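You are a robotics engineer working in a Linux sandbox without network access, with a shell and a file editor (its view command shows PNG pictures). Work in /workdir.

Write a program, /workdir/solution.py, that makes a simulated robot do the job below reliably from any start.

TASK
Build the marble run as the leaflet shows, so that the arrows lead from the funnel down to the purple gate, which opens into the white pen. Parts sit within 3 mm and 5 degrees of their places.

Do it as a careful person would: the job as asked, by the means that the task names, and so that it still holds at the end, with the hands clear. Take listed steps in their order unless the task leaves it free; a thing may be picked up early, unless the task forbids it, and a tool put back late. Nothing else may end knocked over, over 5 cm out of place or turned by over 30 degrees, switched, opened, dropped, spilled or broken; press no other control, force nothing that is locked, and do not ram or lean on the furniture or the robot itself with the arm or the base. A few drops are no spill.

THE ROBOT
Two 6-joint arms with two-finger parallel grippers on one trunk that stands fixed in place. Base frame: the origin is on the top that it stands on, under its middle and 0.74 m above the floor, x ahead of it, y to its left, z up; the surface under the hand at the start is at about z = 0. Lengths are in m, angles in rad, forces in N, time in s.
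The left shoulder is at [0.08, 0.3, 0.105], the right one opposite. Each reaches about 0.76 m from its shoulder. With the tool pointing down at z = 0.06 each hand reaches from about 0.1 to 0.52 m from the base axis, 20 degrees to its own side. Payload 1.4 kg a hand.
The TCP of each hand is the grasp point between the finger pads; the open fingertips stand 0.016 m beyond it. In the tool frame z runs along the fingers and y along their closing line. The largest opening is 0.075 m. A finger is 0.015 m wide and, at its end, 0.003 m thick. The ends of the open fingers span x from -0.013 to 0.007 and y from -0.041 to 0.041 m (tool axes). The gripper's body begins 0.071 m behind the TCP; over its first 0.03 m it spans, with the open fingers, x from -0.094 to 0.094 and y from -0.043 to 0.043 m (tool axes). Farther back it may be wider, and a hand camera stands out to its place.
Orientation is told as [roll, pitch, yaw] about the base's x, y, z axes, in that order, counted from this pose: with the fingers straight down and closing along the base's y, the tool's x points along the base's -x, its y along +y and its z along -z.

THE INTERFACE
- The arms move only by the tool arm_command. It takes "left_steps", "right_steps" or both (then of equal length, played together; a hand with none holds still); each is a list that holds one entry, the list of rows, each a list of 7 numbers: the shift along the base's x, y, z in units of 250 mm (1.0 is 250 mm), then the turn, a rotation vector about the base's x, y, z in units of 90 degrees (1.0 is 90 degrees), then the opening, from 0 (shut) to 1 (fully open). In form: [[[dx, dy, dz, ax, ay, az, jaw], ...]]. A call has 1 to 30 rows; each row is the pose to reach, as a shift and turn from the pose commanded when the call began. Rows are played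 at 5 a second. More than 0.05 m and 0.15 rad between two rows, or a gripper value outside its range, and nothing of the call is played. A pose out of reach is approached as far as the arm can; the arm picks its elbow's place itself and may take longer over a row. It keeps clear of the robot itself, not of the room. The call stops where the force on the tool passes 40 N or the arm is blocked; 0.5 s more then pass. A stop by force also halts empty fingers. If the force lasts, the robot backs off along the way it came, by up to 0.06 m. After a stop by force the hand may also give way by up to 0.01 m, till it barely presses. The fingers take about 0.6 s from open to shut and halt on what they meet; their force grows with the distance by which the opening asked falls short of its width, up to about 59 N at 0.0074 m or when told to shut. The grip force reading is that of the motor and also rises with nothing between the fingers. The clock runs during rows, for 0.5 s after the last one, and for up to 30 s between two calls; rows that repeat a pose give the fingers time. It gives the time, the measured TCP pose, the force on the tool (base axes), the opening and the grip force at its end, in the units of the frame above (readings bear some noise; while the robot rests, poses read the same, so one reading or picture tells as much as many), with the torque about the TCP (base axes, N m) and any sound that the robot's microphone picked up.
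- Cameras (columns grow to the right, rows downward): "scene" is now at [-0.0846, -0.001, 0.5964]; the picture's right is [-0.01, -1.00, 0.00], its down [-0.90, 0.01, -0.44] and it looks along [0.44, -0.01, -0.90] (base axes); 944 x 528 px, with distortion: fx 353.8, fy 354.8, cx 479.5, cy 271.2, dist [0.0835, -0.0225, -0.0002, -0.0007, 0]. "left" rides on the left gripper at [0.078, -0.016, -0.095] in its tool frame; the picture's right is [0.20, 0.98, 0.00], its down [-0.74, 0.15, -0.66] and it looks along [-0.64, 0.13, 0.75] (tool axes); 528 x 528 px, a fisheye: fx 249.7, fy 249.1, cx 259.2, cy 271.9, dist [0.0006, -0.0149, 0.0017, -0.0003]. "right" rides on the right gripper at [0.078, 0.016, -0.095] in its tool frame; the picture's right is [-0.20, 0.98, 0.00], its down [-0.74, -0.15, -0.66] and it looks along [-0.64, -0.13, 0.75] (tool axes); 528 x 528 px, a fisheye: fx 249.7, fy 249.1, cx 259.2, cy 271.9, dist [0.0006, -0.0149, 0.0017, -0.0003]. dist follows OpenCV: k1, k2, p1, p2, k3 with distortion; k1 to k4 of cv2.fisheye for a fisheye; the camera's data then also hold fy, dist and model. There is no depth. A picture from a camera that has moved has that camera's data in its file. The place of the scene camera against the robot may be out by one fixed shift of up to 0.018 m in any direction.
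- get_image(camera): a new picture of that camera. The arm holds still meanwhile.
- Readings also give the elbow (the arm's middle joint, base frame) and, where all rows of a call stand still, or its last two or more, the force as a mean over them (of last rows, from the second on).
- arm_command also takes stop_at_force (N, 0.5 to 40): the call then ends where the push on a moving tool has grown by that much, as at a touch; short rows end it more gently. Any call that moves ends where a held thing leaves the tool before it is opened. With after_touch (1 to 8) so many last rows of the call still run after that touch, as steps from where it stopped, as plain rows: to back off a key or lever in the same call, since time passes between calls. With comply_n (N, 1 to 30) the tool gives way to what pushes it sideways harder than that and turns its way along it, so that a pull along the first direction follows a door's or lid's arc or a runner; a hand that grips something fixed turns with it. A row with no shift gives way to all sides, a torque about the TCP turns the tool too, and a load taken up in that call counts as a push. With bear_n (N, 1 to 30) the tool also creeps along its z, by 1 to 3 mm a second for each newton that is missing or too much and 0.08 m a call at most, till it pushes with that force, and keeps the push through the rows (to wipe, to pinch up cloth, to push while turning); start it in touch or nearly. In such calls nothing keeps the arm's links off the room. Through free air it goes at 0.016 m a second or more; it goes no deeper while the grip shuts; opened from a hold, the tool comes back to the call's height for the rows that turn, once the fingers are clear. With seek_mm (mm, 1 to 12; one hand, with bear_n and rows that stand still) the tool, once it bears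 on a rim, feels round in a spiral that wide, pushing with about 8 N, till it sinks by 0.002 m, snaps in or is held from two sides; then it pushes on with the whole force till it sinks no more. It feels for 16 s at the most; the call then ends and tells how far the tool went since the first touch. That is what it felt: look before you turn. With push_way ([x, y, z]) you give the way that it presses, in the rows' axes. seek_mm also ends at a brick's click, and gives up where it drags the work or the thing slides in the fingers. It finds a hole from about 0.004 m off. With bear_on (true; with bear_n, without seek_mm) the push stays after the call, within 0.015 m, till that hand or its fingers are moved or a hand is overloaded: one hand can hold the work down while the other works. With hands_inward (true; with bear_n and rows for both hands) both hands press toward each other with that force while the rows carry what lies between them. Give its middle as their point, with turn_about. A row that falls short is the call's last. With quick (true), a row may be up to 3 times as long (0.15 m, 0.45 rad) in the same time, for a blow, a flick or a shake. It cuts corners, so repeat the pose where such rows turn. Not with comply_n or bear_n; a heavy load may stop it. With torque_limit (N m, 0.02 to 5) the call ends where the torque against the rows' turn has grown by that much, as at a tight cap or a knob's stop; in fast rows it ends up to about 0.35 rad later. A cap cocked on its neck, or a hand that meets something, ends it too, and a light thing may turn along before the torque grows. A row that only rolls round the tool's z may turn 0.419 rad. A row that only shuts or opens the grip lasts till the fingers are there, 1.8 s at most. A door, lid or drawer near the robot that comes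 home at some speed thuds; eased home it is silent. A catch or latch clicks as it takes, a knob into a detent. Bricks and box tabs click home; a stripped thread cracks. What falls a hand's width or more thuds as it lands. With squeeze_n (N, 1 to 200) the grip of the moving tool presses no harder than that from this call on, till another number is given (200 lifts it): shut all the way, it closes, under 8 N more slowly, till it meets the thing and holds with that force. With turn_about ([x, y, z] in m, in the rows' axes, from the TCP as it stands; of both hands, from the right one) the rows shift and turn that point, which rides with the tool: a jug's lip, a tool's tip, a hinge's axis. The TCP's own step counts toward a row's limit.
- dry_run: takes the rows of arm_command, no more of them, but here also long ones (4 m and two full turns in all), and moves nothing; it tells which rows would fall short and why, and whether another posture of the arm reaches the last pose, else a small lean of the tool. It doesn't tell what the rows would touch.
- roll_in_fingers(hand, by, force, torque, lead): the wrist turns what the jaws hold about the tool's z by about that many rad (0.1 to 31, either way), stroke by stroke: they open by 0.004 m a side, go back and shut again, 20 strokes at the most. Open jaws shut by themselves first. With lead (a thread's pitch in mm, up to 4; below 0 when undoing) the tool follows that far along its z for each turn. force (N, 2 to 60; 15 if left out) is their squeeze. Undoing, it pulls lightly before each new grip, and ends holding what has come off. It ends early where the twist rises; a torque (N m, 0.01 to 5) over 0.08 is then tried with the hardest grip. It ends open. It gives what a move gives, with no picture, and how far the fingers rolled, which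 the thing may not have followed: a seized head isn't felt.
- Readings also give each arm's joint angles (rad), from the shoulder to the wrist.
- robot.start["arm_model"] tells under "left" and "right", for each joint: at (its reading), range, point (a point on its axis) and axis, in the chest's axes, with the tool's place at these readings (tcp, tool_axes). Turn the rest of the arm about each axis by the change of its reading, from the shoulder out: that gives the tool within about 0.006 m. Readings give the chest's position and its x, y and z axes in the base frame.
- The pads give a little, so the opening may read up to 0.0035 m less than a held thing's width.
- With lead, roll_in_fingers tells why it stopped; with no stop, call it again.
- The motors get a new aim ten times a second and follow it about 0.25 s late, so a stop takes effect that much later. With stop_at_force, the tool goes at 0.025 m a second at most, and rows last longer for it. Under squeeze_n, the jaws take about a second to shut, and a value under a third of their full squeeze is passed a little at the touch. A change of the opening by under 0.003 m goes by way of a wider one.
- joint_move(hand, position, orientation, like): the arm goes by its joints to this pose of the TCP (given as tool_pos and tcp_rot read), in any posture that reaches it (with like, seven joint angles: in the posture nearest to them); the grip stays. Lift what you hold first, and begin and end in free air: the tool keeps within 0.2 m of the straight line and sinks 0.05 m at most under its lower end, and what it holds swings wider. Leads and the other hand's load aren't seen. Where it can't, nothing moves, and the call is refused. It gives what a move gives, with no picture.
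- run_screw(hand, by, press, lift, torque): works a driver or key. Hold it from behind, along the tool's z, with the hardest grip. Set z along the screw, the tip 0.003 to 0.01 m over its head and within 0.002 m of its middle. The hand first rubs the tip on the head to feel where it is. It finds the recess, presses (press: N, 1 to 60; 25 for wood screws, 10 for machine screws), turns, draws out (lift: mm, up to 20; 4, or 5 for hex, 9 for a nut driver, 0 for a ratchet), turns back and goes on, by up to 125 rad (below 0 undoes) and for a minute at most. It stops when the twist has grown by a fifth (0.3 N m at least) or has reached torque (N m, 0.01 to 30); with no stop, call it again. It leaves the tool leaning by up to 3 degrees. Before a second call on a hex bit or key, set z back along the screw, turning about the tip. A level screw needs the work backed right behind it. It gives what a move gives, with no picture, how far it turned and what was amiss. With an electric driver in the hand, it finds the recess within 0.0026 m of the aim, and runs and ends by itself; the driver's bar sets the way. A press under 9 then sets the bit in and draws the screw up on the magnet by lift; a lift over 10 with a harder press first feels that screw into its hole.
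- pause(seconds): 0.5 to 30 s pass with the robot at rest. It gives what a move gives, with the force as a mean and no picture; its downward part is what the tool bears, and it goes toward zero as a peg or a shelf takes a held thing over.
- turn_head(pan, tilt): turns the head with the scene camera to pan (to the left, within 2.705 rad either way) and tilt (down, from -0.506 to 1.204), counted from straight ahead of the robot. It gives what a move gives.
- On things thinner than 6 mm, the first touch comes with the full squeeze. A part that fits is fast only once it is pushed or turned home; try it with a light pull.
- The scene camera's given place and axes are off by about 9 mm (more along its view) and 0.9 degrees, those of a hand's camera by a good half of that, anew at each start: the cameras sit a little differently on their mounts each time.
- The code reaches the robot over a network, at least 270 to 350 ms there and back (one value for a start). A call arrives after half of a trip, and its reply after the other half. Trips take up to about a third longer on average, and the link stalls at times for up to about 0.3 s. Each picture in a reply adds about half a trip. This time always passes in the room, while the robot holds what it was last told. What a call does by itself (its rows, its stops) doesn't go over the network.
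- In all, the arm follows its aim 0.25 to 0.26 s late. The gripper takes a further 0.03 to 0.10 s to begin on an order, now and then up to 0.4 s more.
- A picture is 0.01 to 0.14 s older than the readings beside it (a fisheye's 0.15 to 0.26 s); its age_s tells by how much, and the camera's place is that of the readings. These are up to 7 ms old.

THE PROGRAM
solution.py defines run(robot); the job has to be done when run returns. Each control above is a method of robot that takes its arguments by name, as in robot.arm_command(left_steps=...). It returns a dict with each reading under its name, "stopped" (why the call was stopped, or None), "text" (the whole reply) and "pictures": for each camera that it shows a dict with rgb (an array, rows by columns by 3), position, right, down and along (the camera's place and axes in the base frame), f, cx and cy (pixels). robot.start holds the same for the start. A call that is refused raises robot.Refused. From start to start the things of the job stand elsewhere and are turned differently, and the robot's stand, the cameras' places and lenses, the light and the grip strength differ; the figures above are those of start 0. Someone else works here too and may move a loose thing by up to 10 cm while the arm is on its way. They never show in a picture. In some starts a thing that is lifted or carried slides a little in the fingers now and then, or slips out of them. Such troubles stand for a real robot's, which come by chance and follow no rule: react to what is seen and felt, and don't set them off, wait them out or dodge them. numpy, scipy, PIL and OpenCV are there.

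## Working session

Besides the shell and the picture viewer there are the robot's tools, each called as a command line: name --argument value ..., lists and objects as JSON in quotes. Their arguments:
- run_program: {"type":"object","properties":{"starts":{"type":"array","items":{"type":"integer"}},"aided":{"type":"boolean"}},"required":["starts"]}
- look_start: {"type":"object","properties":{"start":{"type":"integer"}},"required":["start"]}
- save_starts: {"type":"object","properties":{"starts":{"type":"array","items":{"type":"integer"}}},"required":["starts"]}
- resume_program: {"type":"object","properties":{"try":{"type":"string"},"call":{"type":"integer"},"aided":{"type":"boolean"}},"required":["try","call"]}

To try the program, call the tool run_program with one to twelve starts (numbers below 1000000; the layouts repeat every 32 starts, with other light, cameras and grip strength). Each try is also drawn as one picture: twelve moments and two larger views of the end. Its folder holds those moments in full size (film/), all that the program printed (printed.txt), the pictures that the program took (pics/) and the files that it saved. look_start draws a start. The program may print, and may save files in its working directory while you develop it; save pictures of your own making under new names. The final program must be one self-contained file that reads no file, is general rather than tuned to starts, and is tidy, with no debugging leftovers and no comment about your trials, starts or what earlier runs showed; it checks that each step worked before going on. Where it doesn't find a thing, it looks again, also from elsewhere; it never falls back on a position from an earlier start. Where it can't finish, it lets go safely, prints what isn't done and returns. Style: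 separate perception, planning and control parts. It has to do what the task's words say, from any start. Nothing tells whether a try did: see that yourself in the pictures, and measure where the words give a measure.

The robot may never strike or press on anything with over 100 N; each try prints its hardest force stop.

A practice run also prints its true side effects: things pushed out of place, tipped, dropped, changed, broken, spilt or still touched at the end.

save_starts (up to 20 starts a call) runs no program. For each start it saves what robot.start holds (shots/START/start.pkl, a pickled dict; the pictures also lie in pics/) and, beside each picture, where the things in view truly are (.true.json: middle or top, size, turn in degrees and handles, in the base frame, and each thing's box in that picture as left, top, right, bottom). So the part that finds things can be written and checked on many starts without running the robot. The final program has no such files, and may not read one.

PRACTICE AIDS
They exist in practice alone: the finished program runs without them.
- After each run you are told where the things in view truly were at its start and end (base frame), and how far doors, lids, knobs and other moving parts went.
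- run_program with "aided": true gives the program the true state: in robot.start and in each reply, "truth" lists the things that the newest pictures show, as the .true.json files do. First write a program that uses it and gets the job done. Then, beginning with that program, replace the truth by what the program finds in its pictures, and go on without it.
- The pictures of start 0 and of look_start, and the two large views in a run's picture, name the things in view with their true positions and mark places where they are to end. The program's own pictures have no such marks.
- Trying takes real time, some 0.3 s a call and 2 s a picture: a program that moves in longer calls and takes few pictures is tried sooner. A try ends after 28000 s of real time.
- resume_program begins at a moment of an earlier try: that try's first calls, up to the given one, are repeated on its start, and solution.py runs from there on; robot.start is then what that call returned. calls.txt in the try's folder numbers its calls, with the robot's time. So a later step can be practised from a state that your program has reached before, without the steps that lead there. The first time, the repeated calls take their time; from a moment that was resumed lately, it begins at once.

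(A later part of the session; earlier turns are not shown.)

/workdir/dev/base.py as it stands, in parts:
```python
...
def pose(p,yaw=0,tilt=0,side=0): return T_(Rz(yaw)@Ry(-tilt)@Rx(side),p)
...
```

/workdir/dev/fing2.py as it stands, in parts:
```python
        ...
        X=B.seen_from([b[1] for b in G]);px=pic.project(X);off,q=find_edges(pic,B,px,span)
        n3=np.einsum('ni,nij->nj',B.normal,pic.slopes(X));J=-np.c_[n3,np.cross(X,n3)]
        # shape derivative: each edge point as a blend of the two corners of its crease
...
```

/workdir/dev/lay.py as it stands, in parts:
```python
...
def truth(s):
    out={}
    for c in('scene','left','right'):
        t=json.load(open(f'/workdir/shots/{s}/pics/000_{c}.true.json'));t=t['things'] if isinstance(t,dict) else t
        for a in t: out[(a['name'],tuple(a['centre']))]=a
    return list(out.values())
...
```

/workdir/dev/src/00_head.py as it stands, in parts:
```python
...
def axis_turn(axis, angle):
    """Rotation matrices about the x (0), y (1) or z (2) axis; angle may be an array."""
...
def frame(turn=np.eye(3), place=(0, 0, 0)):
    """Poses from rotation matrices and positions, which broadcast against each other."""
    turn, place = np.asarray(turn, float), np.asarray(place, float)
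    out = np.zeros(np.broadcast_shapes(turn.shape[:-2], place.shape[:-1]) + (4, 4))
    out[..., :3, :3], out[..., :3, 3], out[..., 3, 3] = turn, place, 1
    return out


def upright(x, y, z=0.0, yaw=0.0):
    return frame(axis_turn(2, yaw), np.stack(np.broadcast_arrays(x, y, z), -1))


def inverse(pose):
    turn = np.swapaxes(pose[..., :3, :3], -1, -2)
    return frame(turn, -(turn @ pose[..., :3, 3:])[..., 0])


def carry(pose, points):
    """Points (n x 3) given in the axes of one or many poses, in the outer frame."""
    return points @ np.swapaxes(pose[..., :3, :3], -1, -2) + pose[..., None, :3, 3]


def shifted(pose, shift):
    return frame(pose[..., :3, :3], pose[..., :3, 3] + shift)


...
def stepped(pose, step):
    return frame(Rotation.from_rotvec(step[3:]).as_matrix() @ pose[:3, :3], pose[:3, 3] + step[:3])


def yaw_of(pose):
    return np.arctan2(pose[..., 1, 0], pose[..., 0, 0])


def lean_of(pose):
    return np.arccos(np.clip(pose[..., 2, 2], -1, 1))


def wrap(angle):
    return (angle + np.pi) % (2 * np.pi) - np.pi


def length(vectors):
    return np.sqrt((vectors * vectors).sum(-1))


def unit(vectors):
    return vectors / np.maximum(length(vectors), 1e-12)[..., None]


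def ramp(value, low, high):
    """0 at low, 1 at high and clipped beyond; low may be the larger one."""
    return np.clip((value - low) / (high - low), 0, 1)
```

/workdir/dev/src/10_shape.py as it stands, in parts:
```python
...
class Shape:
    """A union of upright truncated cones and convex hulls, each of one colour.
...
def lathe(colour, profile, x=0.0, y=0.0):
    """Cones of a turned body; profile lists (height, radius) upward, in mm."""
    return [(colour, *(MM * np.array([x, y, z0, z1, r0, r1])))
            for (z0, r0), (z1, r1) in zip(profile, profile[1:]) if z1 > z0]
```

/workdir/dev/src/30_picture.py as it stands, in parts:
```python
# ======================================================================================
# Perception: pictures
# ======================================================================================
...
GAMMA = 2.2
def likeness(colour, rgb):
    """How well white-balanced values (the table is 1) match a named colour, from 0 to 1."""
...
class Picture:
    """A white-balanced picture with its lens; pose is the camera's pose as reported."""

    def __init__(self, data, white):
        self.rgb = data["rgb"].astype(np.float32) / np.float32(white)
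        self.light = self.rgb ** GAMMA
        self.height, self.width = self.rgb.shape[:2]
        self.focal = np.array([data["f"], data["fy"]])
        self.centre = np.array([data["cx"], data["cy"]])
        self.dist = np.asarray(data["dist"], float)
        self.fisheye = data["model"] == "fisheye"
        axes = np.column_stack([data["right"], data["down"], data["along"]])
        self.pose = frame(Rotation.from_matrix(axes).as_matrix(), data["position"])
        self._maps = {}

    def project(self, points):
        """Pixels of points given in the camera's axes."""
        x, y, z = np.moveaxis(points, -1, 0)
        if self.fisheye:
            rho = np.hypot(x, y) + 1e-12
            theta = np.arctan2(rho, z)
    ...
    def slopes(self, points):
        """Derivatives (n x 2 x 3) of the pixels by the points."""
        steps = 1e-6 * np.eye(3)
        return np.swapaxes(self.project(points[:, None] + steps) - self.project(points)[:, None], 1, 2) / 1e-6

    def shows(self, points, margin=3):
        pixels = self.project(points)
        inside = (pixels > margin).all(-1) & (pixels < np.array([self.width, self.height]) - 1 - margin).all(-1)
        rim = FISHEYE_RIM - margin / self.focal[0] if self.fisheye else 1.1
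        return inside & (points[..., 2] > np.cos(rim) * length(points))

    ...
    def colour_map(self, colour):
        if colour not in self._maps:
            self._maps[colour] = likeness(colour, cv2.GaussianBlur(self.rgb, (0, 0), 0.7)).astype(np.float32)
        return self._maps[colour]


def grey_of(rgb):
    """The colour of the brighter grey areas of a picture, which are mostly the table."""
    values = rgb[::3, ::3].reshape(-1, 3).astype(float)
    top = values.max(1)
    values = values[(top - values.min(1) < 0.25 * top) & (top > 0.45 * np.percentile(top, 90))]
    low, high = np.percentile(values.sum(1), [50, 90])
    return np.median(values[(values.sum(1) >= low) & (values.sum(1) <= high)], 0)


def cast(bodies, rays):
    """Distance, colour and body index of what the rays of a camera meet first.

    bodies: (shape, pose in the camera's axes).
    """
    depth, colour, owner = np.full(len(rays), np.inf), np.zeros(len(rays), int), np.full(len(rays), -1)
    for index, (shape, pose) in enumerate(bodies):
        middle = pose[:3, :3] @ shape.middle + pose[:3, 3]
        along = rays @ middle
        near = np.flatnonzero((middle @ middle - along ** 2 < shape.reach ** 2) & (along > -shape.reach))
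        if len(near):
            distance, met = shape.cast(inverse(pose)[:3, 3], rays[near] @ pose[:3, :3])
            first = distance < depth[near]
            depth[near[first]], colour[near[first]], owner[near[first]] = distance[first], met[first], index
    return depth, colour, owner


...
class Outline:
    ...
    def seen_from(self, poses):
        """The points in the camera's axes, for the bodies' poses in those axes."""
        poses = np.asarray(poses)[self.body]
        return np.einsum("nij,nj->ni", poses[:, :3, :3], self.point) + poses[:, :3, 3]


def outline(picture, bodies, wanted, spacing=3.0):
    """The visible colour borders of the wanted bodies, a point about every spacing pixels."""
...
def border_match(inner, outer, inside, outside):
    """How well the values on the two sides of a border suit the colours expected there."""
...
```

View /workdir/v/z.jpg

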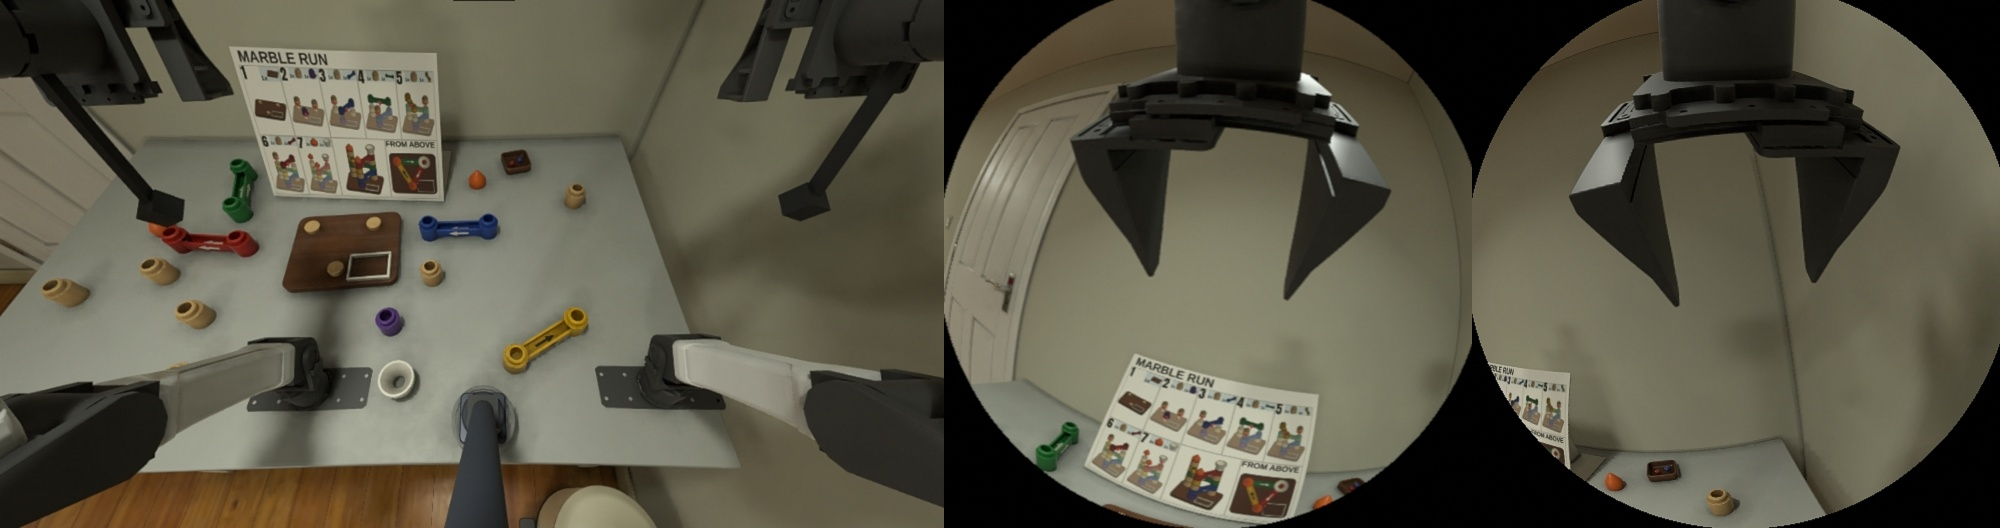

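```bash
cd /workdir/dev/src; cat > 20_kit.py <<'E'
# ======================================================================================
# Models: the kit and the leaflet's design (sizes in mm)
# ======================================================================================

STOREY = 37 * MM
SPIGOT = 12 * MM
BOARD_TOP = 20 * MM
PEGS = {"A": (-77.5, 58.45), "B": (57.5, 58.45), "C": (-10.0, -58.45)}
LEAFLET_LEAN = 27 * DEG

# The leaflet's steps, one storey each. A chute's arrow runs from its first peg to its second;
# the gate's spout points along the board's x, into the pen.
DESIGN = (
    (("gate", "C"), ("tube", "A"), ("tube", "B")),
    (("blue chute", "BC"), ("tube", "A")),
    (("green chute", "AB"), ("tube", "C")),
    (("yellow chute", "CA"), ("tube", "B")),
    (("red chute", "BC"), ("tube", "A")),
    (("roof", "A"), ("roof", "C"), ("funnel", "B")),
)


@dataclass(eq=False)
class Kind:
    """A sort of thing, with its origin in the middle of its foot."""
    name: str
    shape: Shape
    blocks: list           # room taken: x, y, half length, half width, corner radius, z0, z1
    probes: dict           # colour: points that show it from any side
    search_turns: np.ndarray = field(default_factory=lambda: np.zeros(1))
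    headings: tuple = ()   # turns that only a detail (arrow, spout) tells apart
    sockets: tuple = (0,)  # their places along x
    grip_width: float = 44 * MM
    grip_height: float = 24 * MM

    @property
    def colour(self):
        return COLOURS[self.shape.colours[0]]

    @property
    def round(self):
        return len(self.search_turns) == 1 and not self.headings

    @property
    def opening(self):
        return min(self.grip_width + 30 * MM, FULL_OPENING)


def circle(radius, z, x=0.0, y=0.0):
    return [(x + radius * np.cos(angle), y + radius * np.sin(angle), z) for angle in np.arange(8) * np.pi / 4]


def tube_cones(colour, x=0.0):
    return (lathe(colour, [(0, 21.9), (37, 21.9), (37, 16.4), (46.7, 16.4), (48.8, 14.8)], x)
            + lathe("hole", [(48.7, 11.4), (48.82, 11.4)], x))


def tube_blocks(x=0.0):
    return [(x, 0, 0, 0, 22, 0, 37), (x, 0, 0, 0, 16.5, 37, 49)]


def tube_probes(x=0.0):
    return circle(18, 3, x) + circle(18, 35, x)


def arrow(colour, place):
    """Two thin hulls; place maps (along, across, lift) to the chute's axes."""
    shaft, head = [(-22, -2.7), (-22, 2.7), (4, -2.7), (4, 2.7)], [(4, -7), (4, 7), (22, 0)]
    return [(colour, MM * np.array([place(u, v, lift) for u, v in corners for lift in (0, 0.1)]))
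            for corners in (shaft, head)]


def chute(colour):
    ink = "black" if colour == "yellow" else "white"
    hulls = [box(colour, (-52, 52), ys, zs)
             for ys, zs in (((-13.9, -10), (6, 28.6)), ((10, 13.9), (6, 28.6)), ((-10, 10), (6.1, 18)))]
    hulls += arrow(ink, lambda u, v, lift: (u, v, 18 + lift))
    hulls += arrow(ink, lambda u, v, lift: (u, 13.9 + lift, 16.7 + v))
    hulls += arrow(ink, lambda u, v, lift: (u, -13.9 - lift, 16.7 + v))
    channel = [(x, y, 26) for x in (-35, -12, 12, 35) for y in (-11, 11)]
    return Kind(colour + " chute", Shape(tube_cones(colour, -67.5) + tube_cones(colour, 67.5), hulls),
                tube_blocks(-67.5) + tube_blocks(67.5) + [(0, 0, 50, 14, 0, 6, 29)],
                {colour: tube_probes(-67.5) + tube_probes(67.5) + channel},
                np.arange(36) * 5 * DEG, (0, np.pi), (-67.5 * MM, 67.5 * MM), 28 * MM, 18 * MM)


def gate():
    spout = [(x, y, z) for y in (-8.4, 8.4) for x, z in ((29, 12.5), (29, 14.5), (18, 14), (18, 17))]
    return Kind("gate", Shape(tube_cones("purple"), [("purple", MM * np.array(spout))]),
                tube_blocks() + [(24, 0, 5, 8.5, 0, 12, 17)], {"purple": tube_probes()},
                headings=tuple(np.arange(36) * 10 * DEG), grip_height=27 * MM)


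def board():
    cones = [cone for x in (-95, 95) for y in (-77, 77) for cone in lathe("brown", [(0, 20), (18, 20), (20, 18.5)], x, y)]
    cones += [cone for x, y in PEGS.values() for cone in lathe("tan", [(20, 16), (30, 16), (32, 15.4)], x, y)]
    hulls = [("brown", np.r_[box("", (-x, x), (-y, y), (0, 18))[1], box("", (-u, u), (-v, v), (20,))[1]])
             for x, y, u, v in ((115, 77, 113.5, 77), (95, 97, 95, 95.5))]
    hulls += [box("white", xs, ys, (20, 29.6)) for xs, ys in (
        ((16, 101), (-89.9, -86.4)), ((16, 101), (-30.8, -27.3)), ((16, 19.5), (-89.9, -27.3)), ((97.5, 101), (-89.9, -27.3)))]
    rim = ([(x, y, 20) for x in np.linspace(-90, 90, 6) for y in (-92, 88)]
           + [(x, y, 20) for x in (-108, 108) for y in np.linspace(-70, 70, 5)])
    return Kind("board", Shape(cones, hulls),
                [(0, 0, 95, 77, 20, 0, 20), (58.5, -58.5, 42.5, 31.5, 0, 20, 30)]
                + [(x, y, 0, 0, 16.5, 20, 32) for x, y in PEGS.values()],
                {"brown": rim, "tan": [point for x, y in PEGS.values() for point in circle(10, 32, x, y)]},
                np.arange(90) * 4 * DEG)


def leaflet():
    """The sheet faces its own -y; it is known by the brown boards drawn on it."""
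    def on_sheet(u, v):
        return u, v * np.sin(LEAFLET_LEAN), v * np.cos(LEAFLET_LEAN)

    corners = [on_sheet(u, v) for u in (-210, 210) for v in (0, 303)] + [(u, 190, 0) for u in (-210, 210)]
    drawn = [(-186, 188), (-150, 203), (-132, 200), (-108, 176), (-52, 185), (-30, 170), (30, 180), (52, 167),
             (104, 175), (132, 165), (188, 172), (-188, 30), (-130, 38), (-106, 30), (-52, 38), (-18, 32),
             (58, 50), (94, 30), (94, 60), (140, 80), (186, 70), (186, 108), (120, 28)]
    steps = [(0, on_sheet(0, v)[1] + 20, 210, 20, 0, 0, on_sheet(0, v + 38)[2]) for v in range(0, 300, 38)]
    return Kind("leaflet", Shape([], [("white", MM * np.array(corners))]), steps,
                {"brown": [on_sheet(*point) for point in drawn]}, np.arange(-130, -49, 2) * DEG)


FULL_OPENING = 75 * MM
BOARD, LEAFLET = board(), leaflet()
PARTS = {kind.name: kind for kind in (
    *map(chute, ("red", "green", "blue", "yellow")),
    gate(),
    Kind("tube", Shape(tube_cones("tan")), tube_blocks(), {"tan": tube_probes()}),
    Kind("roof", Shape(lathe("orange", [(0, 21.9), (16.5, 21.9), (40.5, 4.3)])),
         [(0, 0, 0, 0, 22, 0, 22), (0, 0, 0, 0, 14, 22, 42)],
         {"orange": circle(18, 3) + circle(18, 15) + circle(3, 35)}, grip_height=15 * MM),
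    Kind("funnel", Shape(lathe("cream", [(0, 21.9), (19.5, 21.9), (31.8, 29.3), (42, 29.3)])
                         + lathe("hole", [(41.9, 25.8), (42.02, 25.8)])),
         [(0, 0, 0, 0, 22, 0, 20), (0, 0, 0, 0, 29.5, 20, 42)], {}, grip_width=59 * MM, grip_height=35 * MM),
)}


@dataclass(eq=False)
class Slot:
    """The place of one part in the design; part is what has been seated there."""
    kind: Kind
    storey: int
    pegs: str
    part: object = None

    @property
    def on_board(self):
        ends = MM * np.array([PEGS[peg] for peg in self.pegs])
        run = ends[-1] - ends[0]
        return upright(*ends.mean(0), BOARD_TOP + self.storey * STOREY, np.arctan2(run[1], run[0]))

    def __str__(self):
        return f"{self.kind.name} on {'-'.join(self.pegs)} in storey {self.storey + 1}"


E
cat > 25_arm.py <<'E'
# ======================================================================================
# Models: the arms
# ======================================================================================
# The hand's axes have z up the wrist, y along the closing line and x away from the camera.
# Joints are counted from the pose with the upper arm upright and the fingers down.

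ARM_FOOT = {hand: np.array([0.06, 0.3 * SIDE[hand], 0.105]) for hand in HANDS}
LINKS = ((2, (0.02, 0, 0)), (1, (0, 0, 0.264)), (1, (0.245, 0, 0.06)), (1, (0, 0, -0.074)),
         (0, (0, 0, 0)), (2, (-0.044, 0, -0.1663)))  # axis of the joint, then the link beyond it
JOINT_LOW = np.array([-2.58, -1.535, -1.536, -3.106, -1.535, -2.059])
JOINT_HIGH = np.array([2.58, 2.059, 1.483, -0.036, 1.535, 2.059])
STIFFNESS = np.array([80.0, 80.0, 80.0, 10.0, 10.0, 10.0])       # N m per rad
FRICTION_LAG = np.array([4.5, 10.0, 11.0, 8.0, 7.5, 7.5]) * 1e-3  # a joint stops this short of its aim
BACKLASH = np.array([2.2, 0.4, 0.3, 0.2, 0.75, 0.9]) * 1e-3
PARKED = np.array([0.0, -0.5, -0.35, -0.25, 0.0, 0.0])


def link_poses(joints):
    """Poses (..., 7, 4, 4) of the six joints and the hand, from the arm's foot."""
    turn, place = np.broadcast_to(np.eye(3), joints.shape[:-1] + (3, 3)), np.zeros(joints.shape[:-1] + (3,))
    poses = []
    for (axis, link), angle in zip(LINKS, np.moveaxis(joints, -1, 0)):
        turn = turn @ axis_turn(axis, angle)
        poses.append(frame(turn, place))
        place = place + turn @ link
    return np.stack(poses + [frame(turn, place)], -3)


def solve_joints(pose):
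    """The joints that give hand poses, from the arm's foot; nan where these are out of reach."""
    (_, (offset, _, _)), (_, (_, _, upper)), (_, (run, _, rise)), (_, (_, _, drop)), _, (_, tool) = LINKS
    wrist = pose[..., :3, 3] - pose[..., :3, :3] @ tool
    swing = np.arctan2(wrist[..., 1], wrist[..., 0])
    turn = axis_turn(2, -swing) @ pose[..., :3, :3]
    pitch = np.arctan2(turn[..., 0, 2], turn[..., 2, 2])
    out = np.hypot(wrist[..., 0], wrist[..., 1]) - offset - drop * np.sin(pitch)
    up = wrist[..., 2] - drop * np.cos(pitch)
    fore = np.hypot(run, rise)
    with np.errstate(invalid="ignore"):
        bend = np.arccos((out * out + up * up - upper * upper - fore * fore) / (2 * upper * fore))
    shoulder = np.arctan2(out, up) - np.arctan2(fore * np.sin(bend), upper + fore * np.cos(bend))
    elbow = bend - np.arctan2(run, rise)
    return np.stack([swing, shoulder, elbow, pitch - shoulder - elbow, -np.arcsin(np.clip(turn[..., 1, 2], -1, 1)),
                     np.arctan2(turn[..., 1, 0], turn[..., 1, 1])], -1)


def joint_twists(poses):
    """Twists (6 x 6; the origin's velocity, then the turn) that the joints give to the hand."""
    axes = np.array([pose[:3, axis] for pose, (axis, _) in zip(poses, LINKS)])
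    return np.r_[np.cross(poses[:6, :3, 3], axes).T, axes.T]


def finger_shape(side):
    knee = [(27.4, 0, 13.8), (27.4, 2.5, 13.8), (-6.8, 0, 13.8), (-6.8, 7.1, 13.8)]
    tip = [(x, y, -13.8) for x in (-6.3, 5.8) for y in (0, 2.5)]
    root = [(31.1, 0, 20), (44.2, 0, 56), (44.2, 14, 56)] + [(-6.8, y, z) for y in (0, 22.5) for z in (51.4, 56)]
    return Shape([], [("black", MM * np.array(knee + end) * [1, side, 1]) for end in (tip, root)])


FINGERS = {side: finger_shape(side) for side in (1, -1)}
GRIPPER_BODY = Shape(lathe("black", [(90, 32), (200, 32)], 44), [box("black", (-12, 80), (-62, 62), (50, 92))])

# Balls (x, y, z, radius; mm) that cover a finger, from its inner face, and the rest of the hand.
FINGER_BALLS = MM * np.array([(-4, 2, -13, 3), (4, 2, -13, 3), (-3, 3, -2, 4), (10, 3, -2, 4), (-2, 4, 14, 5),
                              (22, 3, 14, 5), (0, 8, 32, 8), (28, 6, 32, 7), (4, 11, 53, 12), (33, 10, 53, 11)])
HAND_BALLS = MM * np.array([(x, y, 88, 21) for x in (8, 42, 76) for y in (-28, 0, 28)]
                           + [(44, 0, 125, 36), (44, 0, 166, 40), (-5, 0, 135, 18), (-45, 0, 120, 20)])
CAMERA_BALL = MM * np.array([0, 0, -12, 25])  # in the camera's axes
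ARM_BALLS = ((3, (0, 0, 0), 0.042), (2, (0.17, 0, 0.055), 0.04), (2, (0.09, 0, 0.045), 0.055),
             (2, (0, 0, 0), 0.06), (1, (0, 0, 0.18), 0.05))  # joint, place in its axes, radius
UPPER_ARM_RADIUS = 0.04

# What stands on the table of the robot itself, as blocks in the base frame: feet and camera mast.
ROBOT_BLOCKS = ([block for y in (-300, 300) for block in ((60, y, 36, 100, 0, 0, 8), (60, y, 0, 0, 58, 0, 145))]
                + [(5, 0, 0, 0, 52, 0, 50), (-10, 0, 15, 0, 30, 0, 250), (-45, 0, 45, 0, 40, 250, 700)])


E
python3 - <<'E'
s=open('30_picture.py').read()
print(s[-1800:])
E
```

```text
(outer, outside) * ramp(brighter, 0.04, 0.16)
    if inner == "black":
        return likeness(inner, inside) * ramp(brighter, 0.05, 0.25)
    if inner in ("white", "cream") and outer in COLOUR_RANGE:
        return likeness(inner, inside) * likeness(outer, outside)
    if inner in ("white", "cream"):
        return likeness(inner, inside)
    own = likeness(inner, inside)
    return own * ramp(own - likeness(inner, outside), 0.1, 0.7)


def find_edges(picture, borders, pixels, span):
    """Looks span pixels along each normal; gives the offset of the edge and its quality."""
    steps = np.arange(-span - 3, span + 4)
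    light = picture.sample(pixels[:, None] + steps[:, None] * borders.normal[:, None], picture.light)
    profile, grey = light ** (1 / GAMMA), light.mean(-1, keepdims=True)
    tones = np.concatenate([0.6 * grey, light - grey], -1)
    change = length(tones[:, 2:] - tones[:, :-2])[:, 1:-1]
    before, here, after = change[:, :-2], change[:, 1:-1], change[:, 2:]
    contrast = here / GAMMA / (0.02 + grey[:, 1:-5, 0] + grey[:, 5:-1, 0])
    match = np.zeros(here.shape)
    for inner, outer in set(zip(borders.inner, borders.outer)):
        rows = (borders.inner == inner) & (borders.outer == outer)
        match[rows] = border_match(COLOURS[inner], COLOURS[outer], profile[rows, 1:-5], profile[rows, 5:-1])
    quality = match * ramp(contrast, 0.008, 0.04) * ((here >= before) & (here > after))
    rank = quality * np.sqrt(contrast) * np.exp(-0.5 * (steps[3:-3] / span) ** 2)
    rows, best = np.arange(len(pixels)), rank.argmax(1)
    before, here, after = before[rows, best], here[rows, best], after[rows, best]
    fine = 0.5 * (after - before) / np.maximum(2 * here - before - after, 1e-6)
    return best - span + np.clip(fine, -0.5, 0.5), quality[rows, best]
```

```bash
cd /workdir/dev/src; python3 - <<'E'
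s=open('30_picture.py').read()
i=s.index('def find_edges')
s=s[:i]+'''def border_matches(borders, inside, outside):
    """border_match for each border point; the values' first axis runs over these points."""
    match = np.zeros(inside.shape[:-1])
    for inner, outer in set(zip(borders.inner, borders.outer)):
        rows = (borders.inner == inner) & (borders.outer == outer)
        match[rows] = border_match(COLOURS[inner], COLOURS[outer], inside[rows], outside[rows])
    return match


def find_edges(picture, borders, pixels, spans):
    """Looks along each normal, spans pixels either way; gives the edge's offset and quality."""
    widest = int(np.ceil(spans.max()))
    steps = np.arange(-widest - 3, widest + 4)
    light = picture.sample(pixels[:, None] + steps[:, None] * borders.normal[:, None], picture.light)
    profile, grey = light ** (1 / GAMMA), light.mean(-1, keepdims=True)
    tones = np.concatenate([0.6 * grey, light - grey], -1)
    change = length(tones[:, 2:] - tones[:, :-2])[:, 1:-1]
    before, here, after = change[:, :-2], change[:, 1:-1], change[:, 2:]
    contrast = here / GAMMA / (0.02 + grey[:, 1:-5, 0] + grey[:, 5:-1, 0])
    away = steps[3:-3] / spans[:, None]
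    quality = (border_matches(borders, profile[:, 1:-5], profile[:, 5:-1]) * ramp(contrast, 0.008, 0.04)
               * ((here >= before) & (here > after) & (np.abs(away) <= 1)))
    rows, best = np.arange(len(pixels)), (quality * np.sqrt(contrast) * np.exp(-0.5 * away ** 2)).argmax(1)
    before, here, after = before[rows, best], here[rows, best], after[rows, best]
    fine = 0.5 * (after - before) / np.maximum(2 * here - before - after, 1e-6)
    return best - widest + np.clip(fine, -0.5, 0.5), quality[rows, best]


'''
i=s.index('def grey_of');j=s.index('def cast(')
s=s[:i]+'''def table_grey(values):
    """The table's colour, from values (n x 3) of which most show the table."""
    top = values.max(1)
    values = values[(top - values.min(1) <= 0.25 * top) & (top >= 0.45 * np.percentile(top, 90))]
    if len(values) < 20:
        return None
    low, high = np.percentile(values.sum(1), [40, 90])
    return np.median(values[(values.sum(1) >= low) & (values.sum(1) <= high)], 0)


'''+s[j:]
s=s.replace('''    """A white-balanced picture with its lens; pose is the camera's pose as reported."""

    def __init__(self, data, white):
        self.rgb = data["rgb"].astype(np.float32) / np.float32(white)
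        self.light = self.rgb ** GAMMA
''','''    """A picture with its lens; pose is the camera's pose as reported."""

    def __init__(self, data):
        self.rgb = data["rgb"].astype(np.float32)
        self.light = None
''').replace('''        self._maps = {}

''','''        self._maps = {}

    def balance(self, white):
        self.rgb = self.rgb / np.float32(white)
        self.light = self.rgb ** GAMMA

''',1)
open('30_picture.py','w').write(s)
E
cat > 33_search.py <<'E'
# ======================================================================================
# Perception: searching a picture for things
# ======================================================================================

CELL = 4 * MM


class Overhead:
    """A picture laid over a rectangle of the table; view is the base frame in the camera's axes."""

    def __init__(self, picture, view, x_range, y_range):
        self.picture, self.view = picture, view
        self.xs, self.ys = np.arange(*x_range, CELL), np.arange(*y_range, CELL)
        self._pixels = {}

    def sample(self, layer, height):
        """A layer of the picture at a height over the table; 0 where that is out of view."""
        level = round(height / CELL)
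        if level not in self._pixels:
            grid = np.stack(np.broadcast_arrays(self.xs[:, None], self.ys, level * CELL), -1)
            points = grid @ self.view[:3, :3].T + self.view[:3, 3]
            self._pixels[level] = self.picture.project(points), self.picture.shows(points)
        pixels, shown = self._pixels[level]
        return self.picture.sample(pixels, layer) * shown

    def peaks(self, score, least, count):
        """Cells of the best local maxima."""
        score = cv2.GaussianBlur(score, (0, 0), 1.0)
        cells = np.argwhere((score >= cv2.dilate(score, np.ones((9, 9)))) & (score > least))
        return cells[np.argsort(-score[tuple(cells.T)])[:count]]


def slid(layer, shift):
    """The layer as read at a shift (x, y; m) from each cell."""
    matrix = np.float32([[1, 0, -shift[1] / CELL], [0, 1, -shift[0] / CELL]])
    return cv2.warpAffine(layer, matrix, layer.shape[::-1])


def colour_seeds(overhead, kind, rest, turns):
    """Poses at which the kind's probes fall on its colours, the best first."""
    probes = {colour: carry(rest, MM * np.array(points, float)) for colour, points in kind.probes.items()}
    layers = {(colour, z): overhead.sample(overhead.picture.colour_map(colour), z)
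              for colour, points in probes.items() for z in set(points[:, 2])}
    best = np.zeros((len(overhead.xs), len(overhead.ys)), np.float32)
    best_turn = np.zeros(best.shape)
    for turn in turns:
        fills = [sum(slid(layers[colour, point[2]], point) for point in points @ axis_turn(2, turn).T) / len(points)
                 for colour, points in probes.items()]
        fill = np.prod(fills, 0) ** (1 / len(fills))
        best_turn[fill > best] = turn
        best = np.maximum(best, fill)
    return [upright(overhead.xs[i], overhead.ys[j], 0, best_turn[i, j]) @ rest for i, j in overhead.peaks(best, 0.4, 24)]


def rim_seeds(overhead, radius, height):
    """Poses at which a bright, colourless ring lies at that height, the best first."""
    picture = overhead.picture
    bright = overhead.sample(np.log(picture.rgb.min(-1) + 0.05), height)
    pale = overhead.sample(picture.colour_map("cream"), height)
    score = np.zeros_like(bright)
    for way in np.array(circle(1, 0) + [point @ axis_turn(2, np.pi / 8) for point in circle(1, 0)]):
        rim, inside, outside = (slid(bright, (radius + extra) * way) for extra in (0, -8 * MM, 8 * MM))
        score += slid(pale, radius * way) * (ramp(rim - inside, -0.02, 0.1) + ramp(rim - outside, -0.02, 0.1)) / 32
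    return [upright(overhead.xs[i], overhead.ys[j]) for i, j in overhead.peaks(score, 0.35, 8)]


def polish(picture, view, kind, pose, others):
    """Slides a pose over the table to where the outline suits best; gives its score and the pose."""
    score = 0.0
    for step, count in ((3 * MM, 4), (1 * MM, 2)):
        body = kind.shape, view @ pose
        borders = outline(picture, [body] + others, [0])
        if len(borders) < max(10, 0.4 * len(outline(picture, [body], [0]))):
            return 0.0, pose
        borders = borders[~np.isin(borders.inner, [COLOUR["white"], COLOUR["black"]])]
        shifts = step * np.arange(-count, count + 1)
        turns = [0] if kind.round and lean_of(pose) < 0.1 else step / 0.08 * np.arange(-1, 2)
        x, y, turn = np.array(list(itertools.product(shifts, shifts, turns))).T
        trials = frame(axis_turn(2, turn) @ pose[:3, :3], pose[:3, 3] + np.c_[x, y, 0 * x])
        pixels = picture.project(np.swapaxes(carry(view @ trials, borders.point), 0, 1))
        side = max(1.3, 1.8 * MM * picture.focal[0] / length(body[1][:3, 3])) * borders.normal[:, None]
        inside, outside = picture.sample(pixels - side), picture.sample(pixels + side)
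        contrast = ramp(length(inside - outside) / (length(inside + outside) + 0.05), 0.005, 0.05)
        scores = (border_matches(borders, inside, outside) * contrast).mean(0)
        score, pose = scores.max(), trials[scores.argmax()]
    return score, pose


def table_edges(picture, view):
    """The y at which the grey table ends on the right and on the left, as far as is seen."""
    overhead = Overhead(picture, view, (0.0, 0.7), (-1.1, 1.1))
    red, green, blue = (overhead.sample(np.ascontiguousarray(picture.rgb[..., k]), 0) for k in range(3))
    top = np.max([red, green, blue], 0)
    tint = (top - np.min([red, green, blue], 0)) / (top + 1e-3)
    grey = ((tint < 0.07) & (top > 0.45)).sum(0) / np.maximum((top > 0.45).sum(0), 20)
    edges = []
    for side in (-1, 1):
        beyond = np.flatnonzero(overhead.ys * side > 0.33)[::side]
        edges.append(overhead.ys[beyond[np.cumsum(grey[beyond] - 0.35).argmax()]])
    return tuple(edges)


def heading_scores(picture, kind, pose, others):
    """For each of the kind's headings, the area (mm^2) of the picture that agrees with it."""
    spacing = 1.25
    middle = carry(pose, np.array([[0, 0, 0.02]]))[0]
    across = np.linalg.svd(middle[None])[2][1:]
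    grid = MM * np.array(list(itertools.product(np.arange(-34, 34, spacing), repeat=2)))
    points = middle + grid @ across
    points = points[picture.shows(points) & (cast(others, unit(points))[0] > length(middle))]
    values = picture.sample(picture.project(points))
    agree = np.tile(1 - likeness(kind.colour, values), (len(COLOURS), 1))
    agree[[COLOUR[kind.colour], COLOUR["hole"]]] = likeness(kind.colour, values)
    return np.array([agree[cast([(kind.shape, pose @ upright(0, 0, 0, turn))], unit(points))[1],
                           np.arange(len(points))].sum() * spacing ** 2 for turn in kind.headings])


E
cat > 36_world.py <<'E'
# ======================================================================================
# Perception: one Kalman filter over the arms' errors, the cameras' mounts and the things
# ======================================================================================

def spread(shift, turn):
    """Six standard deviations, from mm and degrees (one number or three each)."""
    return np.r_[np.ones(3) * shift * MM, np.ones(3) * turn * DEG]


class Belief:
    """A Gaussian belief over blocks of six numbers."""

    def __init__(self):
        self.mean, self.cov = np.zeros(0), np.zeros((0, 0))

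    def add(self, sigma):
        block = slice(len(self.mean), len(self.mean) + 6)
        self.mean, self.cov = np.pad(self.mean, (0, 6)), np.pad(self.cov, (0, 6))
        self.blur(block, sigma)
        return block

    def blur(self, block, sigma):
        self.cov[block, block] += np.diag(sigma ** 2)

    def fade(self, block, keep, sigma):
        """Keeps only a share of what is known of a block whose spread, unobserved, is sigma."""
        self.mean[block] *= keep
        self.cov[block] *= keep
        self.cov[:, block] *= keep
        self.blur(block, sigma * np.sqrt(1 - keep ** 2))


class Node:
    """An estimated pose: an anchor in the parent's axes (or the base frame), and a step from it."""

    def __init__(self, belief, parent, anchor, sigma):
        self.belief, self.parent, self.anchor = belief, parent, anchor
        self.block = belief.add(sigma)

    def attach(self, parent, anchor, sigma):
        self.parent, self.anchor = parent, anchor
        self.belief.fade(self.block, 0.0, sigma)

    def blur(self, sigma):
        self.belief.blur(self.block, sigma)

    @property
    def local(self):
        return stepped(self.anchor, self.belief.mean[self.block])

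    @property
    def pose(self):
        return self.parent.pose @ self.local if self.parent else self.local

    def twists(self):
        """How the pose moves (the origin's velocity, then the turn) with each number of the belief."""
        twists = self.parent.twists() if self.parent else np.zeros((6, len(self.belief.mean)))
        axes = self.parent.pose[:3, :3] if self.parent else np.eye(3)
        twists[:, self.block] = np.block([[axes, np.cross(self.pose[:3, 3], axes.T).T], [0 * axes, axes]])
        return twists


class Thing(Node):
    """A thing on the table (no parent), in a hand or seated on the board."""
    ON_TABLE = spread((8, 8, 0), (0, 0, 4))

    def __init__(self, belief, kind, pose):
        super().__init__(belief, None, pose, self.ON_TABLE)
        self.kind = kind
        self.heading_known = not kind.headings


class Hand:
    """Where a hand truly is for its joint readings."""
    DRIFT = np.array([2.0, 3.0, 3.0, 3.0, 3.0, 2.0]) * 1e-3  # joint errors that change with posture

    def __init__(self, belief, name, read_pose, camera_pose):
        self.belief, self.name = belief, name
        self.foot = Node(belief, None, frame(place=ARM_FOOT[name]), spread((8, 4, 4), (0.5, 1.0, 0.1)))
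        self.offset = belief.add(np.array([0.7, 0.8, 1.0, 2.2, 2.0, 2.5]) * DEG)
        self.drift = belief.add(self.DRIFT)
        self.camera = Node(belief, self, inverse(read_pose) @ camera_pose, spread(4, 0.25))
        self.joints, self.slack, self.width = self.read_joints(read_pose), np.zeros(6), FULL_OPENING

    def read_joints(self, read_pose):
        return solve_joints(shifted(read_pose, -ARM_FOOT[self.name]))

    def read_pose(self, joints):
        return shifted(link_poses(joints)[..., -1, :, :], ARM_FOOT[self.name])

    def moved_to(self, read_pose):
        change = self.read_joints(read_pose) - self.joints
        if np.isfinite(change).all():
            self.joints = self.joints + change
            self.slack = np.clip(self.slack - change, -BACKLASH, BACKLASH)
            self.belief.fade(self.drift, np.exp(-0.01 - length(change) / 1.5), self.DRIFT)

    @property
    def error(self):
        return self.belief.mean[self.offset] + self.belief.mean[self.drift] + self.slack

    def links(self, joints):
        """True poses of the joints and the hand at some readings."""
        return self.foot.pose @ link_poses(joints + self.error)

    def solve(self, poses):
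        """The readings at which the hand truly has these poses."""
        return solve_joints(inverse(self.foot.pose) @ poses) - self.error

    @property
    def pose(self):
        return self.links(self.joints)[-1]

    def twists(self):
        twists = self.foot.twists()
        twists[:, self.offset] = twists[:, self.drift] = joint_twists(self.links(self.joints))
        return twists

    def gripper(self):
        """Shapes and poses of the two fingers, then of the body."""
        pose = self.pose
        return [(FINGERS[side], pose @ upright(0, side * self.width / 2)) for side in (1, -1)] + [(GRIPPER_BODY, pose)]


@dataclass
class Sight:
    """A picture after it has been fitted."""
    picture: Picture
    camera: Node
    shown: dict = field(default_factory=dict)    # thing: number of outline points in view
    support: dict = field(default_factory=dict)  # thing: share of them that lie on an edge

    def confirms(self, thing):
        return self.shown.get(thing, 0) >= 12 and self.support[thing] >= 0.5

    def denies(self, thing):
        return self.shown.get(thing, 0) >= 25 and self.support[thing] < 0.35


class World:
    """All that is known of the robot and the table."""
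    EDGE_SIGMA = 0.6      # pixels
    EDGES_PER_BODY = 25   # neighbouring edge points err alike, so more than these add nothing
    HEADING_MARGIN = 22   # mm^2

    def __init__(self, start):
        self.belief = Belief()
        self.hands = {name: Hand(self.belief, name, tool_pose(start, name), Picture(start["pictures"][name]).pose)
                      for name in HANDS}
        self.head = Node(self.belief, None, np.eye(4), spread(8, 0.2))
        self.cameras = {name: hand.camera for name, hand in self.hands.items()}
        self.cameras["scene"] = Node(self.belief, self.head, np.eye(4), spread(5, 0.5))
        self.whites = {}
        self.things = []
        self.table_y = (-0.35, 0.35)

    def all_of(self, kind):
        return [thing for thing in self.things if thing.kind is kind]

    @property
    def board(self):
        return self.all_of(BOARD)[0]

    def bodies(self, camera, but=None):
        """Shapes and poses, in a camera's axes, of the things and then of the camera's own gripper."""
        bodies = [(thing.kind.shape, thing.pose) for thing in self.things if thing is not but]
        bodies += camera.parent.gripper() if isinstance(camera.parent, Hand) else []
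        view = inverse(camera.pose)
        return [(shape, view @ pose) for shape, pose in bodies]

    def take_in(self, name, data):
        """Starts a sight from a camera's new picture."""
        picture, camera = Picture(data), self.cameras[name]
        if name in self.hands:
            self.hands[name].moved_to(picture.pose @ inverse(camera.anchor))
        else:
            self.head.anchor = picture.pose
            self.head.blur(spread(0.7, 0.07))
        table = np.array(list(itertools.product(np.arange(0, 0.7, 0.015), np.arange(*self.table_y, 0.015), [0])))
        points = carry(inverse(camera.pose), table)
        points = points[picture.shows(points)]
        points = points[cast(self.bodies(camera), unit(points))[0] > length(points)]
        white = table_grey(picture.sample(picture.project(points))) if len(points) >= 20 else None
        if white is not None:
            self.whites[name] = white
        picture.balance(self.whites.get(name, np.full(3, 150.0)))
        return Sight(picture, camera)

    def fit(self, sight):
        """Corrects the belief so that the outlines of things and fingers lie on the picture's edges."""
        picture, camera, belief = sight.picture, sight.camera, self.belief
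        movers = self.things + [camera.parent] * 2 * isinstance(camera.parent, Hand)
        wanted = [i for i, mover in enumerate(movers) if getattr(mover, "kind", None) is not LEAFLET]
        values, vectors = np.linalg.eigh(belief.cov)
        root = (vectors * np.sqrt(np.abs(values)))[:, values > 1e-14]
        camera_twists = camera.twists()
        twists = np.array([(mover.twists() - camera_twists) @ root for mover in movers])
        prior, step = belief.mean.copy(), self._first_guess(sight, twists)
        for shrink in 0.6 ** np.arange(8):
            belief.mean = prior + root @ step
            bodies = self.bodies(camera)
            borders = outline(picture, bodies, wanted)
            if not len(borders):
                belief.mean = prior
                return sight
            points = borders.seen_from([pose for _, pose in bodies])
            pull = np.einsum("ni,nij->nj", borders.normal, picture.slopes(points)) @ camera.pose[:3, :3].T
            rows = np.einsum("ni,nij->nj", np.c_[pull, np.cross(carry(camera.pose, points), pull)], twists[borders.body])
            spans = np.maximum(3, shrink * np.clip(3 + 2.5 * length(rows), 6, 24))
            offsets, quality = find_edges(picture, borders, picture.project(points), spans)
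            counts = np.bincount(borders.body, minlength=len(movers))
            trust = (quality * np.minimum(1, self.EDGES_PER_BODY / counts[borders.body])
                     * np.where(borders.inner == COLOUR["brown"], 0.15, 1) / (self.EDGE_SIGMA * spans / 3) ** 2)
            offsets = offsets + rows @ step
            for width in (1.0, 0.7, 0.5, 0.4, 0.33):
                weights = trust / (1 + ((offsets - rows @ step) / (width * spans)) ** 2) ** 2
                certainty = np.eye(len(step)) + rows.T @ (rows * weights[:, None])
                step = np.linalg.solve(certainty, rows.T @ (weights * offsets))
            if spans.max() <= 3:
                break
        belief.mean, belief.cov = prior + root @ step, root @ np.linalg.solve(certainty, root.T)
        on_edge = (quality > 0.25) & (np.abs(offsets - rows @ step) < 1.5)
        plain = ~np.isin(borders.inner, [COLOUR["white"], COLOUR["black"]])
        for index, thing in enumerate(self.things):
            own = (borders.body == index) & plain
            sight.shown[thing], sight.support[thing] = own.sum(), on_edge[own].sum() / max(own.sum(), 1)
        return sight

    def _first_guess(self, sight, twists):
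        """Where the camera may be far off, a step of the belief that puts the things on their colours."""
        picture, pose = sight.picture, sight.camera.pose
        standing = [i for i, thing in enumerate(self.things) if thing.kind.probes and thing.parent is None]
        if not standing:
            return np.zeros(twists.shape[2])
        common = twists[standing].mean(0)
        hand = self.bodies(sight.camera)[len(self.things):]
        probes, doubt = [], 0.0
        for thing in (self.things[i] for i in standing if self.things[i].kind is not LEAFLET):
            for colour, points in thing.kind.probes.items():
                points = carry(thing.pose, MM * np.array(points, float))
                seen = carry(inverse(pose), points)
                points = points[picture.shows(seen, 20) & np.isinf(cast(hand, unit(seen))[0])]
                if len(points):
                    moves = common[:3] + np.cross(common[3:].T, points[:, None]).swapaxes(1, 2)
                    probes.append((colour, points, moves))
                    doubt = max(doubt, np.sqrt((moves[0] ** 2).sum()) * picture.focal[0] / length(points[0] - pose[:3, 3]))
        if doubt < 10:
            return np.zeros(twists.shape[2])
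        basis = np.linalg.svd(common, full_matrices=False)[2]
        random, middle, width = np.random.default_rng(0), np.zeros(6), 1.2 * np.eye(6)
        for softness in (9, 6, 4, 3, 2):
            trials = middle + random.normal(size=(500, 6)) @ width
            score = -0.3 * (trials ** 2).sum(1)
            for colour, points, moves in probes:
                moved = carry(inverse(pose), points + np.einsum("nij,tj->tni", moves @ basis.T, trials))
                layer = cv2.GaussianBlur(picture.colour_map(colour), (0, 0), softness)
                score += picture.sample(picture.project(moved), layer).sum(1)
            best = trials[np.argsort(-score)[:40]]
            middle, width = best.mean(0), 1.3 * np.linalg.cholesky(np.cov(best.T) + 1e-4 * np.eye(6)).T
        return middle @ basis

    def search(self, sight, kind, x_range, y_range, but=None):
        """Poses of things of a kind that the picture shows and that are not known yet, the best first."""
        picture, view = sight.picture, inverse(sight.camera.pose)
        margin = kind.shape.reach + 20 * MM
        overhead = Overhead(picture, view, *((low - margin, high + margin) for low, high in (x_range, y_range)))
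        seeds = (colour_seeds(overhead, kind, np.eye(4), kind.search_turns) if kind.probes
                 else rim_seeds(overhead, 27.5 * MM, 42 * MM))
        seeds = [seed for seed in seeds if x_range[0] < seed[0, 3] < x_range[1] and y_range[0] < seed[1, 3] < y_range[1]]
        if kind is LEAFLET:
            return seeds[:1]
        taken = Room([(thing.kind.blocks, thing.pose) for thing in self.things if thing is not but])
        others, found = self.bodies(sight.camera, but), []
        trials = [polish(picture, view, kind, seed, others) for seed in seeds if not taken.holds(kind, seed)]
        for score, pose in sorted(trials, key=lambda trial: -trial[0]):
            if score > 0.45 and not taken.holds(kind, pose):
                found.append(pose)
                taken.add(kind.blocks, pose)
        return found

    def judge_heading(self, sight, thing):
        """Turns a chute or the gate to the heading that suits the picture best, and notes if that is sure."""
        kind, camera = thing.kind, sight.camera
        scores = heading_scores(sight.picture, kind, inverse(camera.pose) @ thing.pose, self.bodies(camera, thing))
        turns = wrap(np.array(kind.headings))
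        best = scores.argmax()
        margin = scores[best] - scores[np.abs(wrap(turns - turns[best])) > 35 * DEG].max()
        sure = margin > self.HEADING_MARGIN and sight.picture.fisheye
        if (sure or not thing.heading_known) and scores[best] > scores[0] + 1:
            thing.anchor = frame(thing.anchor[:3, :3] @ axis_turn(2, turns[best]), thing.anchor[:3, 3])
            thing.blur(spread(0, (0, 0, 6)))
        thing.heading_known |= sure
        return margin


E
cat > 28_room.py <<'E'
# ======================================================================================
# Models: the room that things take
# ======================================================================================

class Room:
    """Rounded blocks, in groups that each have a pose."""
    HORIZON = 60 * MM  # wider gaps are not told apart

    def __init__(self, groups=()):
        self.groups = []
        for blocks, pose in groups:
            self.add(blocks, pose)

    def add(self, blocks, pose=np.eye(4)):
        blocks = MM * np.array(blocks, float)
        x, y, half_x, half_y, radius, z0, z1 = blocks.T
        low = (x - half_x - radius).min(), (y - half_y - radius).min(), z0.min()
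        high = (x + half_x + radius).max(), (y + half_y + radius).max(), z1.max()
        corners = carry(pose, np.array(list(itertools.product(*zip(low, high)))))
        self.groups.append((blocks, inverse(pose), corners.min(0), corners.max(0)))

    def gaps(self, centres, radii=0.0):
        """The gap between each ball (..., 3) and the nearest block; negative where they overlap."""
        points, radii = centres.reshape(-1, 3), np.broadcast_to(radii, centres.shape[:-1]).ravel()
        gaps = np.full(len(points), self.HORIZON)
        reach = radii + self.HORIZON
        for blocks, view, low, high in self.groups:
            near = np.flatnonzero((points[:, 1] + reach > low[1]) & (points[:, 1] - reach < high[1]))
            near = near[((points[near] + reach[near, None] > low) & (points[near] - reach[near, None] < high)).all(1)]
            x, y, z = carry(view, points[near]).T
            for middle_x, middle_y, half_x, half_y, radius, z0, z1 in blocks if len(near) else ():
                out_x, out_y = np.abs(x - middle_x) - half_x, np.abs(y - middle_y) - half_y
                level = outside(out_x, out_y) - radius
                gaps[near] = np.minimum(gaps[near], outside(level, np.maximum(z0 - z, z - z1)) - radii[near])
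        return gaps.reshape(centres.shape[:-1])

    def holds(self, kind, pose):
        """Whether a thing at that pose would lie well inside what is here already."""
        return self.gaps(carry(pose, kind.shape.points[::5])).min() < -6 * MM


def outside(first, second):
    """Signed distance from a corner, given the signed distances from its two faces."""
    return np.hypot(np.maximum(first, 0), np.maximum(second, 0)) + np.minimum(np.maximum(first, second), 0)


E
python3 - <<'E'
s=open('/workdir/dev/src/25_arm.py').read()
s=s.replace('''def link_poses(joints):''','''def tool_pose(readings, hand):
    return frame(Rotation.from_euler("xyz", readings[hand + "_tcp_rot"]).as_matrix(), readings[hand + "_tool_pos"])


def link_poses(joints):''')
open('/workdir/dev/src/25_arm.py','w').write(s)
E
cd ..; cat > lib.py <<'E'
import sys,json,pickle,time,glob,os;sys.path.insert(0,'/workdir/dev')
os.environ.setdefault('OPENBLAS_NUM_THREADS','1')
for _f in sorted(glob.glob('/workdir/dev/src/*.py')): exec(compile(open(_f).read(),_f,'exec'))
np.set_printoptions(precision=2,suppress=True,linewidth=170)
from lay import truth
NAMES={'marble run board':BOARD,'marble run leaflet':LEAFLET,'purple gate':PARTS['gate'],'tower tube':PARTS['tube'],'tower roof':PARTS['roof'],'marble funnel':PARTS['funnel'],**{k:v for k,v in PARTS.items() if 'chute' in k}}
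def truth_pose(t):
    T=upright(t['centre'][0],t['centre'][1],t['foot_top_z'][0],t['yaw']*DEG)
    if 'leaflet' in t['name']: return T@upright(0,-.0965)
    return T@upright(-.0035,0) if t['name']=='purple gate' else T
def draw(world,sight,scale=2,things=None):
    pic=sight.picture;bodies=world.bodies(sight.camera);B=outline(pic,bodies,range(len(bodies)-pic.fisheye));X=B.seen_from([b[1] for b in bodies]);px=pic.project(X)
    im=cv2.resize(np.clip(pic.rgb[...,::-1]*170,0,255).astype(np.uint8),None,fx=scale,fy=scale,interpolation=cv2.INTER_CUBIC)
    if len(B):
      off,q=find_edges(pic,B,px,np.full(len(B),3.))
      for p,o,w in zip(px,off,q): cv2.circle(im,tuple(((p+.5)*scale*16-8).astype(int).tolist()),int(5*scale),(0,255,0) if w>.25 and abs(o)<1.5 else (255,0,255),-1,cv2.LINE_AA,4)
    return np.ascontiguousarray(im[::-1,::-1]) if pic.fisheye else im
E
cat > t_find.py <<'E'
from lib import *
import re
src=open('/workdir/dev/src/36_world.py').read()
for s in map(int,sys.argv[1:]):
    st=pickle.load(open(f'/workdir/shots/{s}/start.pkl','rb'));w=World(st);t0=time.time()
    sight=w.take_in('scene',st['pictures']['scene']);w.table_y=table_edges(sight.picture,inverse(sight.camera.pose))
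    for kind,n in [(BOARD,1),(LEAFLET,1)]+[(k,{'tube':6,'roof':2}.get(k.name,1)) for k in PARTS.values()]:
        for p in w.search(sight,kind,(0.0,.7),w.table_y)[:n]: w.things.append(Thing(w.belief,kind,p))
    w.fit(sight);m={t:w.judge_heading(sight,t) for t in w.things if t.kind.headings}
    T=[(NAMES[t['name']],truth_pose(t)) for t in truth(s) if t['name'] in NAMES];errs=[];msg=''
    for t in w.things:
        c=[p for k,p in T if k is t.kind]
        if not c: continue
        p=min(c,key=lambda p:length(p[:3,3]-t.pose[:3,3]));d=(t.pose[:3,3]-p[:3,3])[:2]/MM;dy=wrap(yaw_of(t.pose)-yaw_of(p))/DEG
        if t.kind is LEAFLET: msg+=f' leaf{d.round()}{dy:.0f}';continue
        if length(d)>35: msg+=f' FALSE:{t.kind.name}{t.pose[:2,3]}({sight.support[t]:.2f})'
        else: errs.append(d)
        if not t.kind.round and abs(dy)>(20 if t.kind.name=='gate' else 4): msg+=f' yaw:{t.kind.name[:5]} {dy:.0f}({m.get(t,0):.0f})'
        if not sight.confirms(t): msg+=f' weak:{t.kind.name[:5]}({sight.support[t]:.2f})'
    print(s,'edges',np.round(w.table_y,2),len(errs),np.mean(errs,0).round(),np.std(errs,0).round(1),msg,round(time.time()-t0,1))
    cv2.imwrite(f'/workdir/v/f{s}.jpg',draw(w,sight,1))
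E
python3 t_find.py 0 1 2 3
```

```text
0 edges [-0.62  0.71] 12 [-6. 13.] [3.4 1.5]  yaw:green 179(0) 5.4
1 edges [-0.4   0.89] 13 [16. -9.] [3.5 4. ]  leaf[19. -5.]1 yaw:gate -29(0) 4.9
2 edges [-0.68  0.71] 13 [-10.   5.] [1.2 0.7]  yaw:yello -180(5) yaw:gate 39(0) weak:gate(0.43) 5.3
3 edges [-0.84  0.59] 14 [20.  2.] [5.  1.6]  leaf[35. -2.]-2 yaw:blue  179(19) weak:blue (0.46) yaw:yello 179(9) 5.9
```

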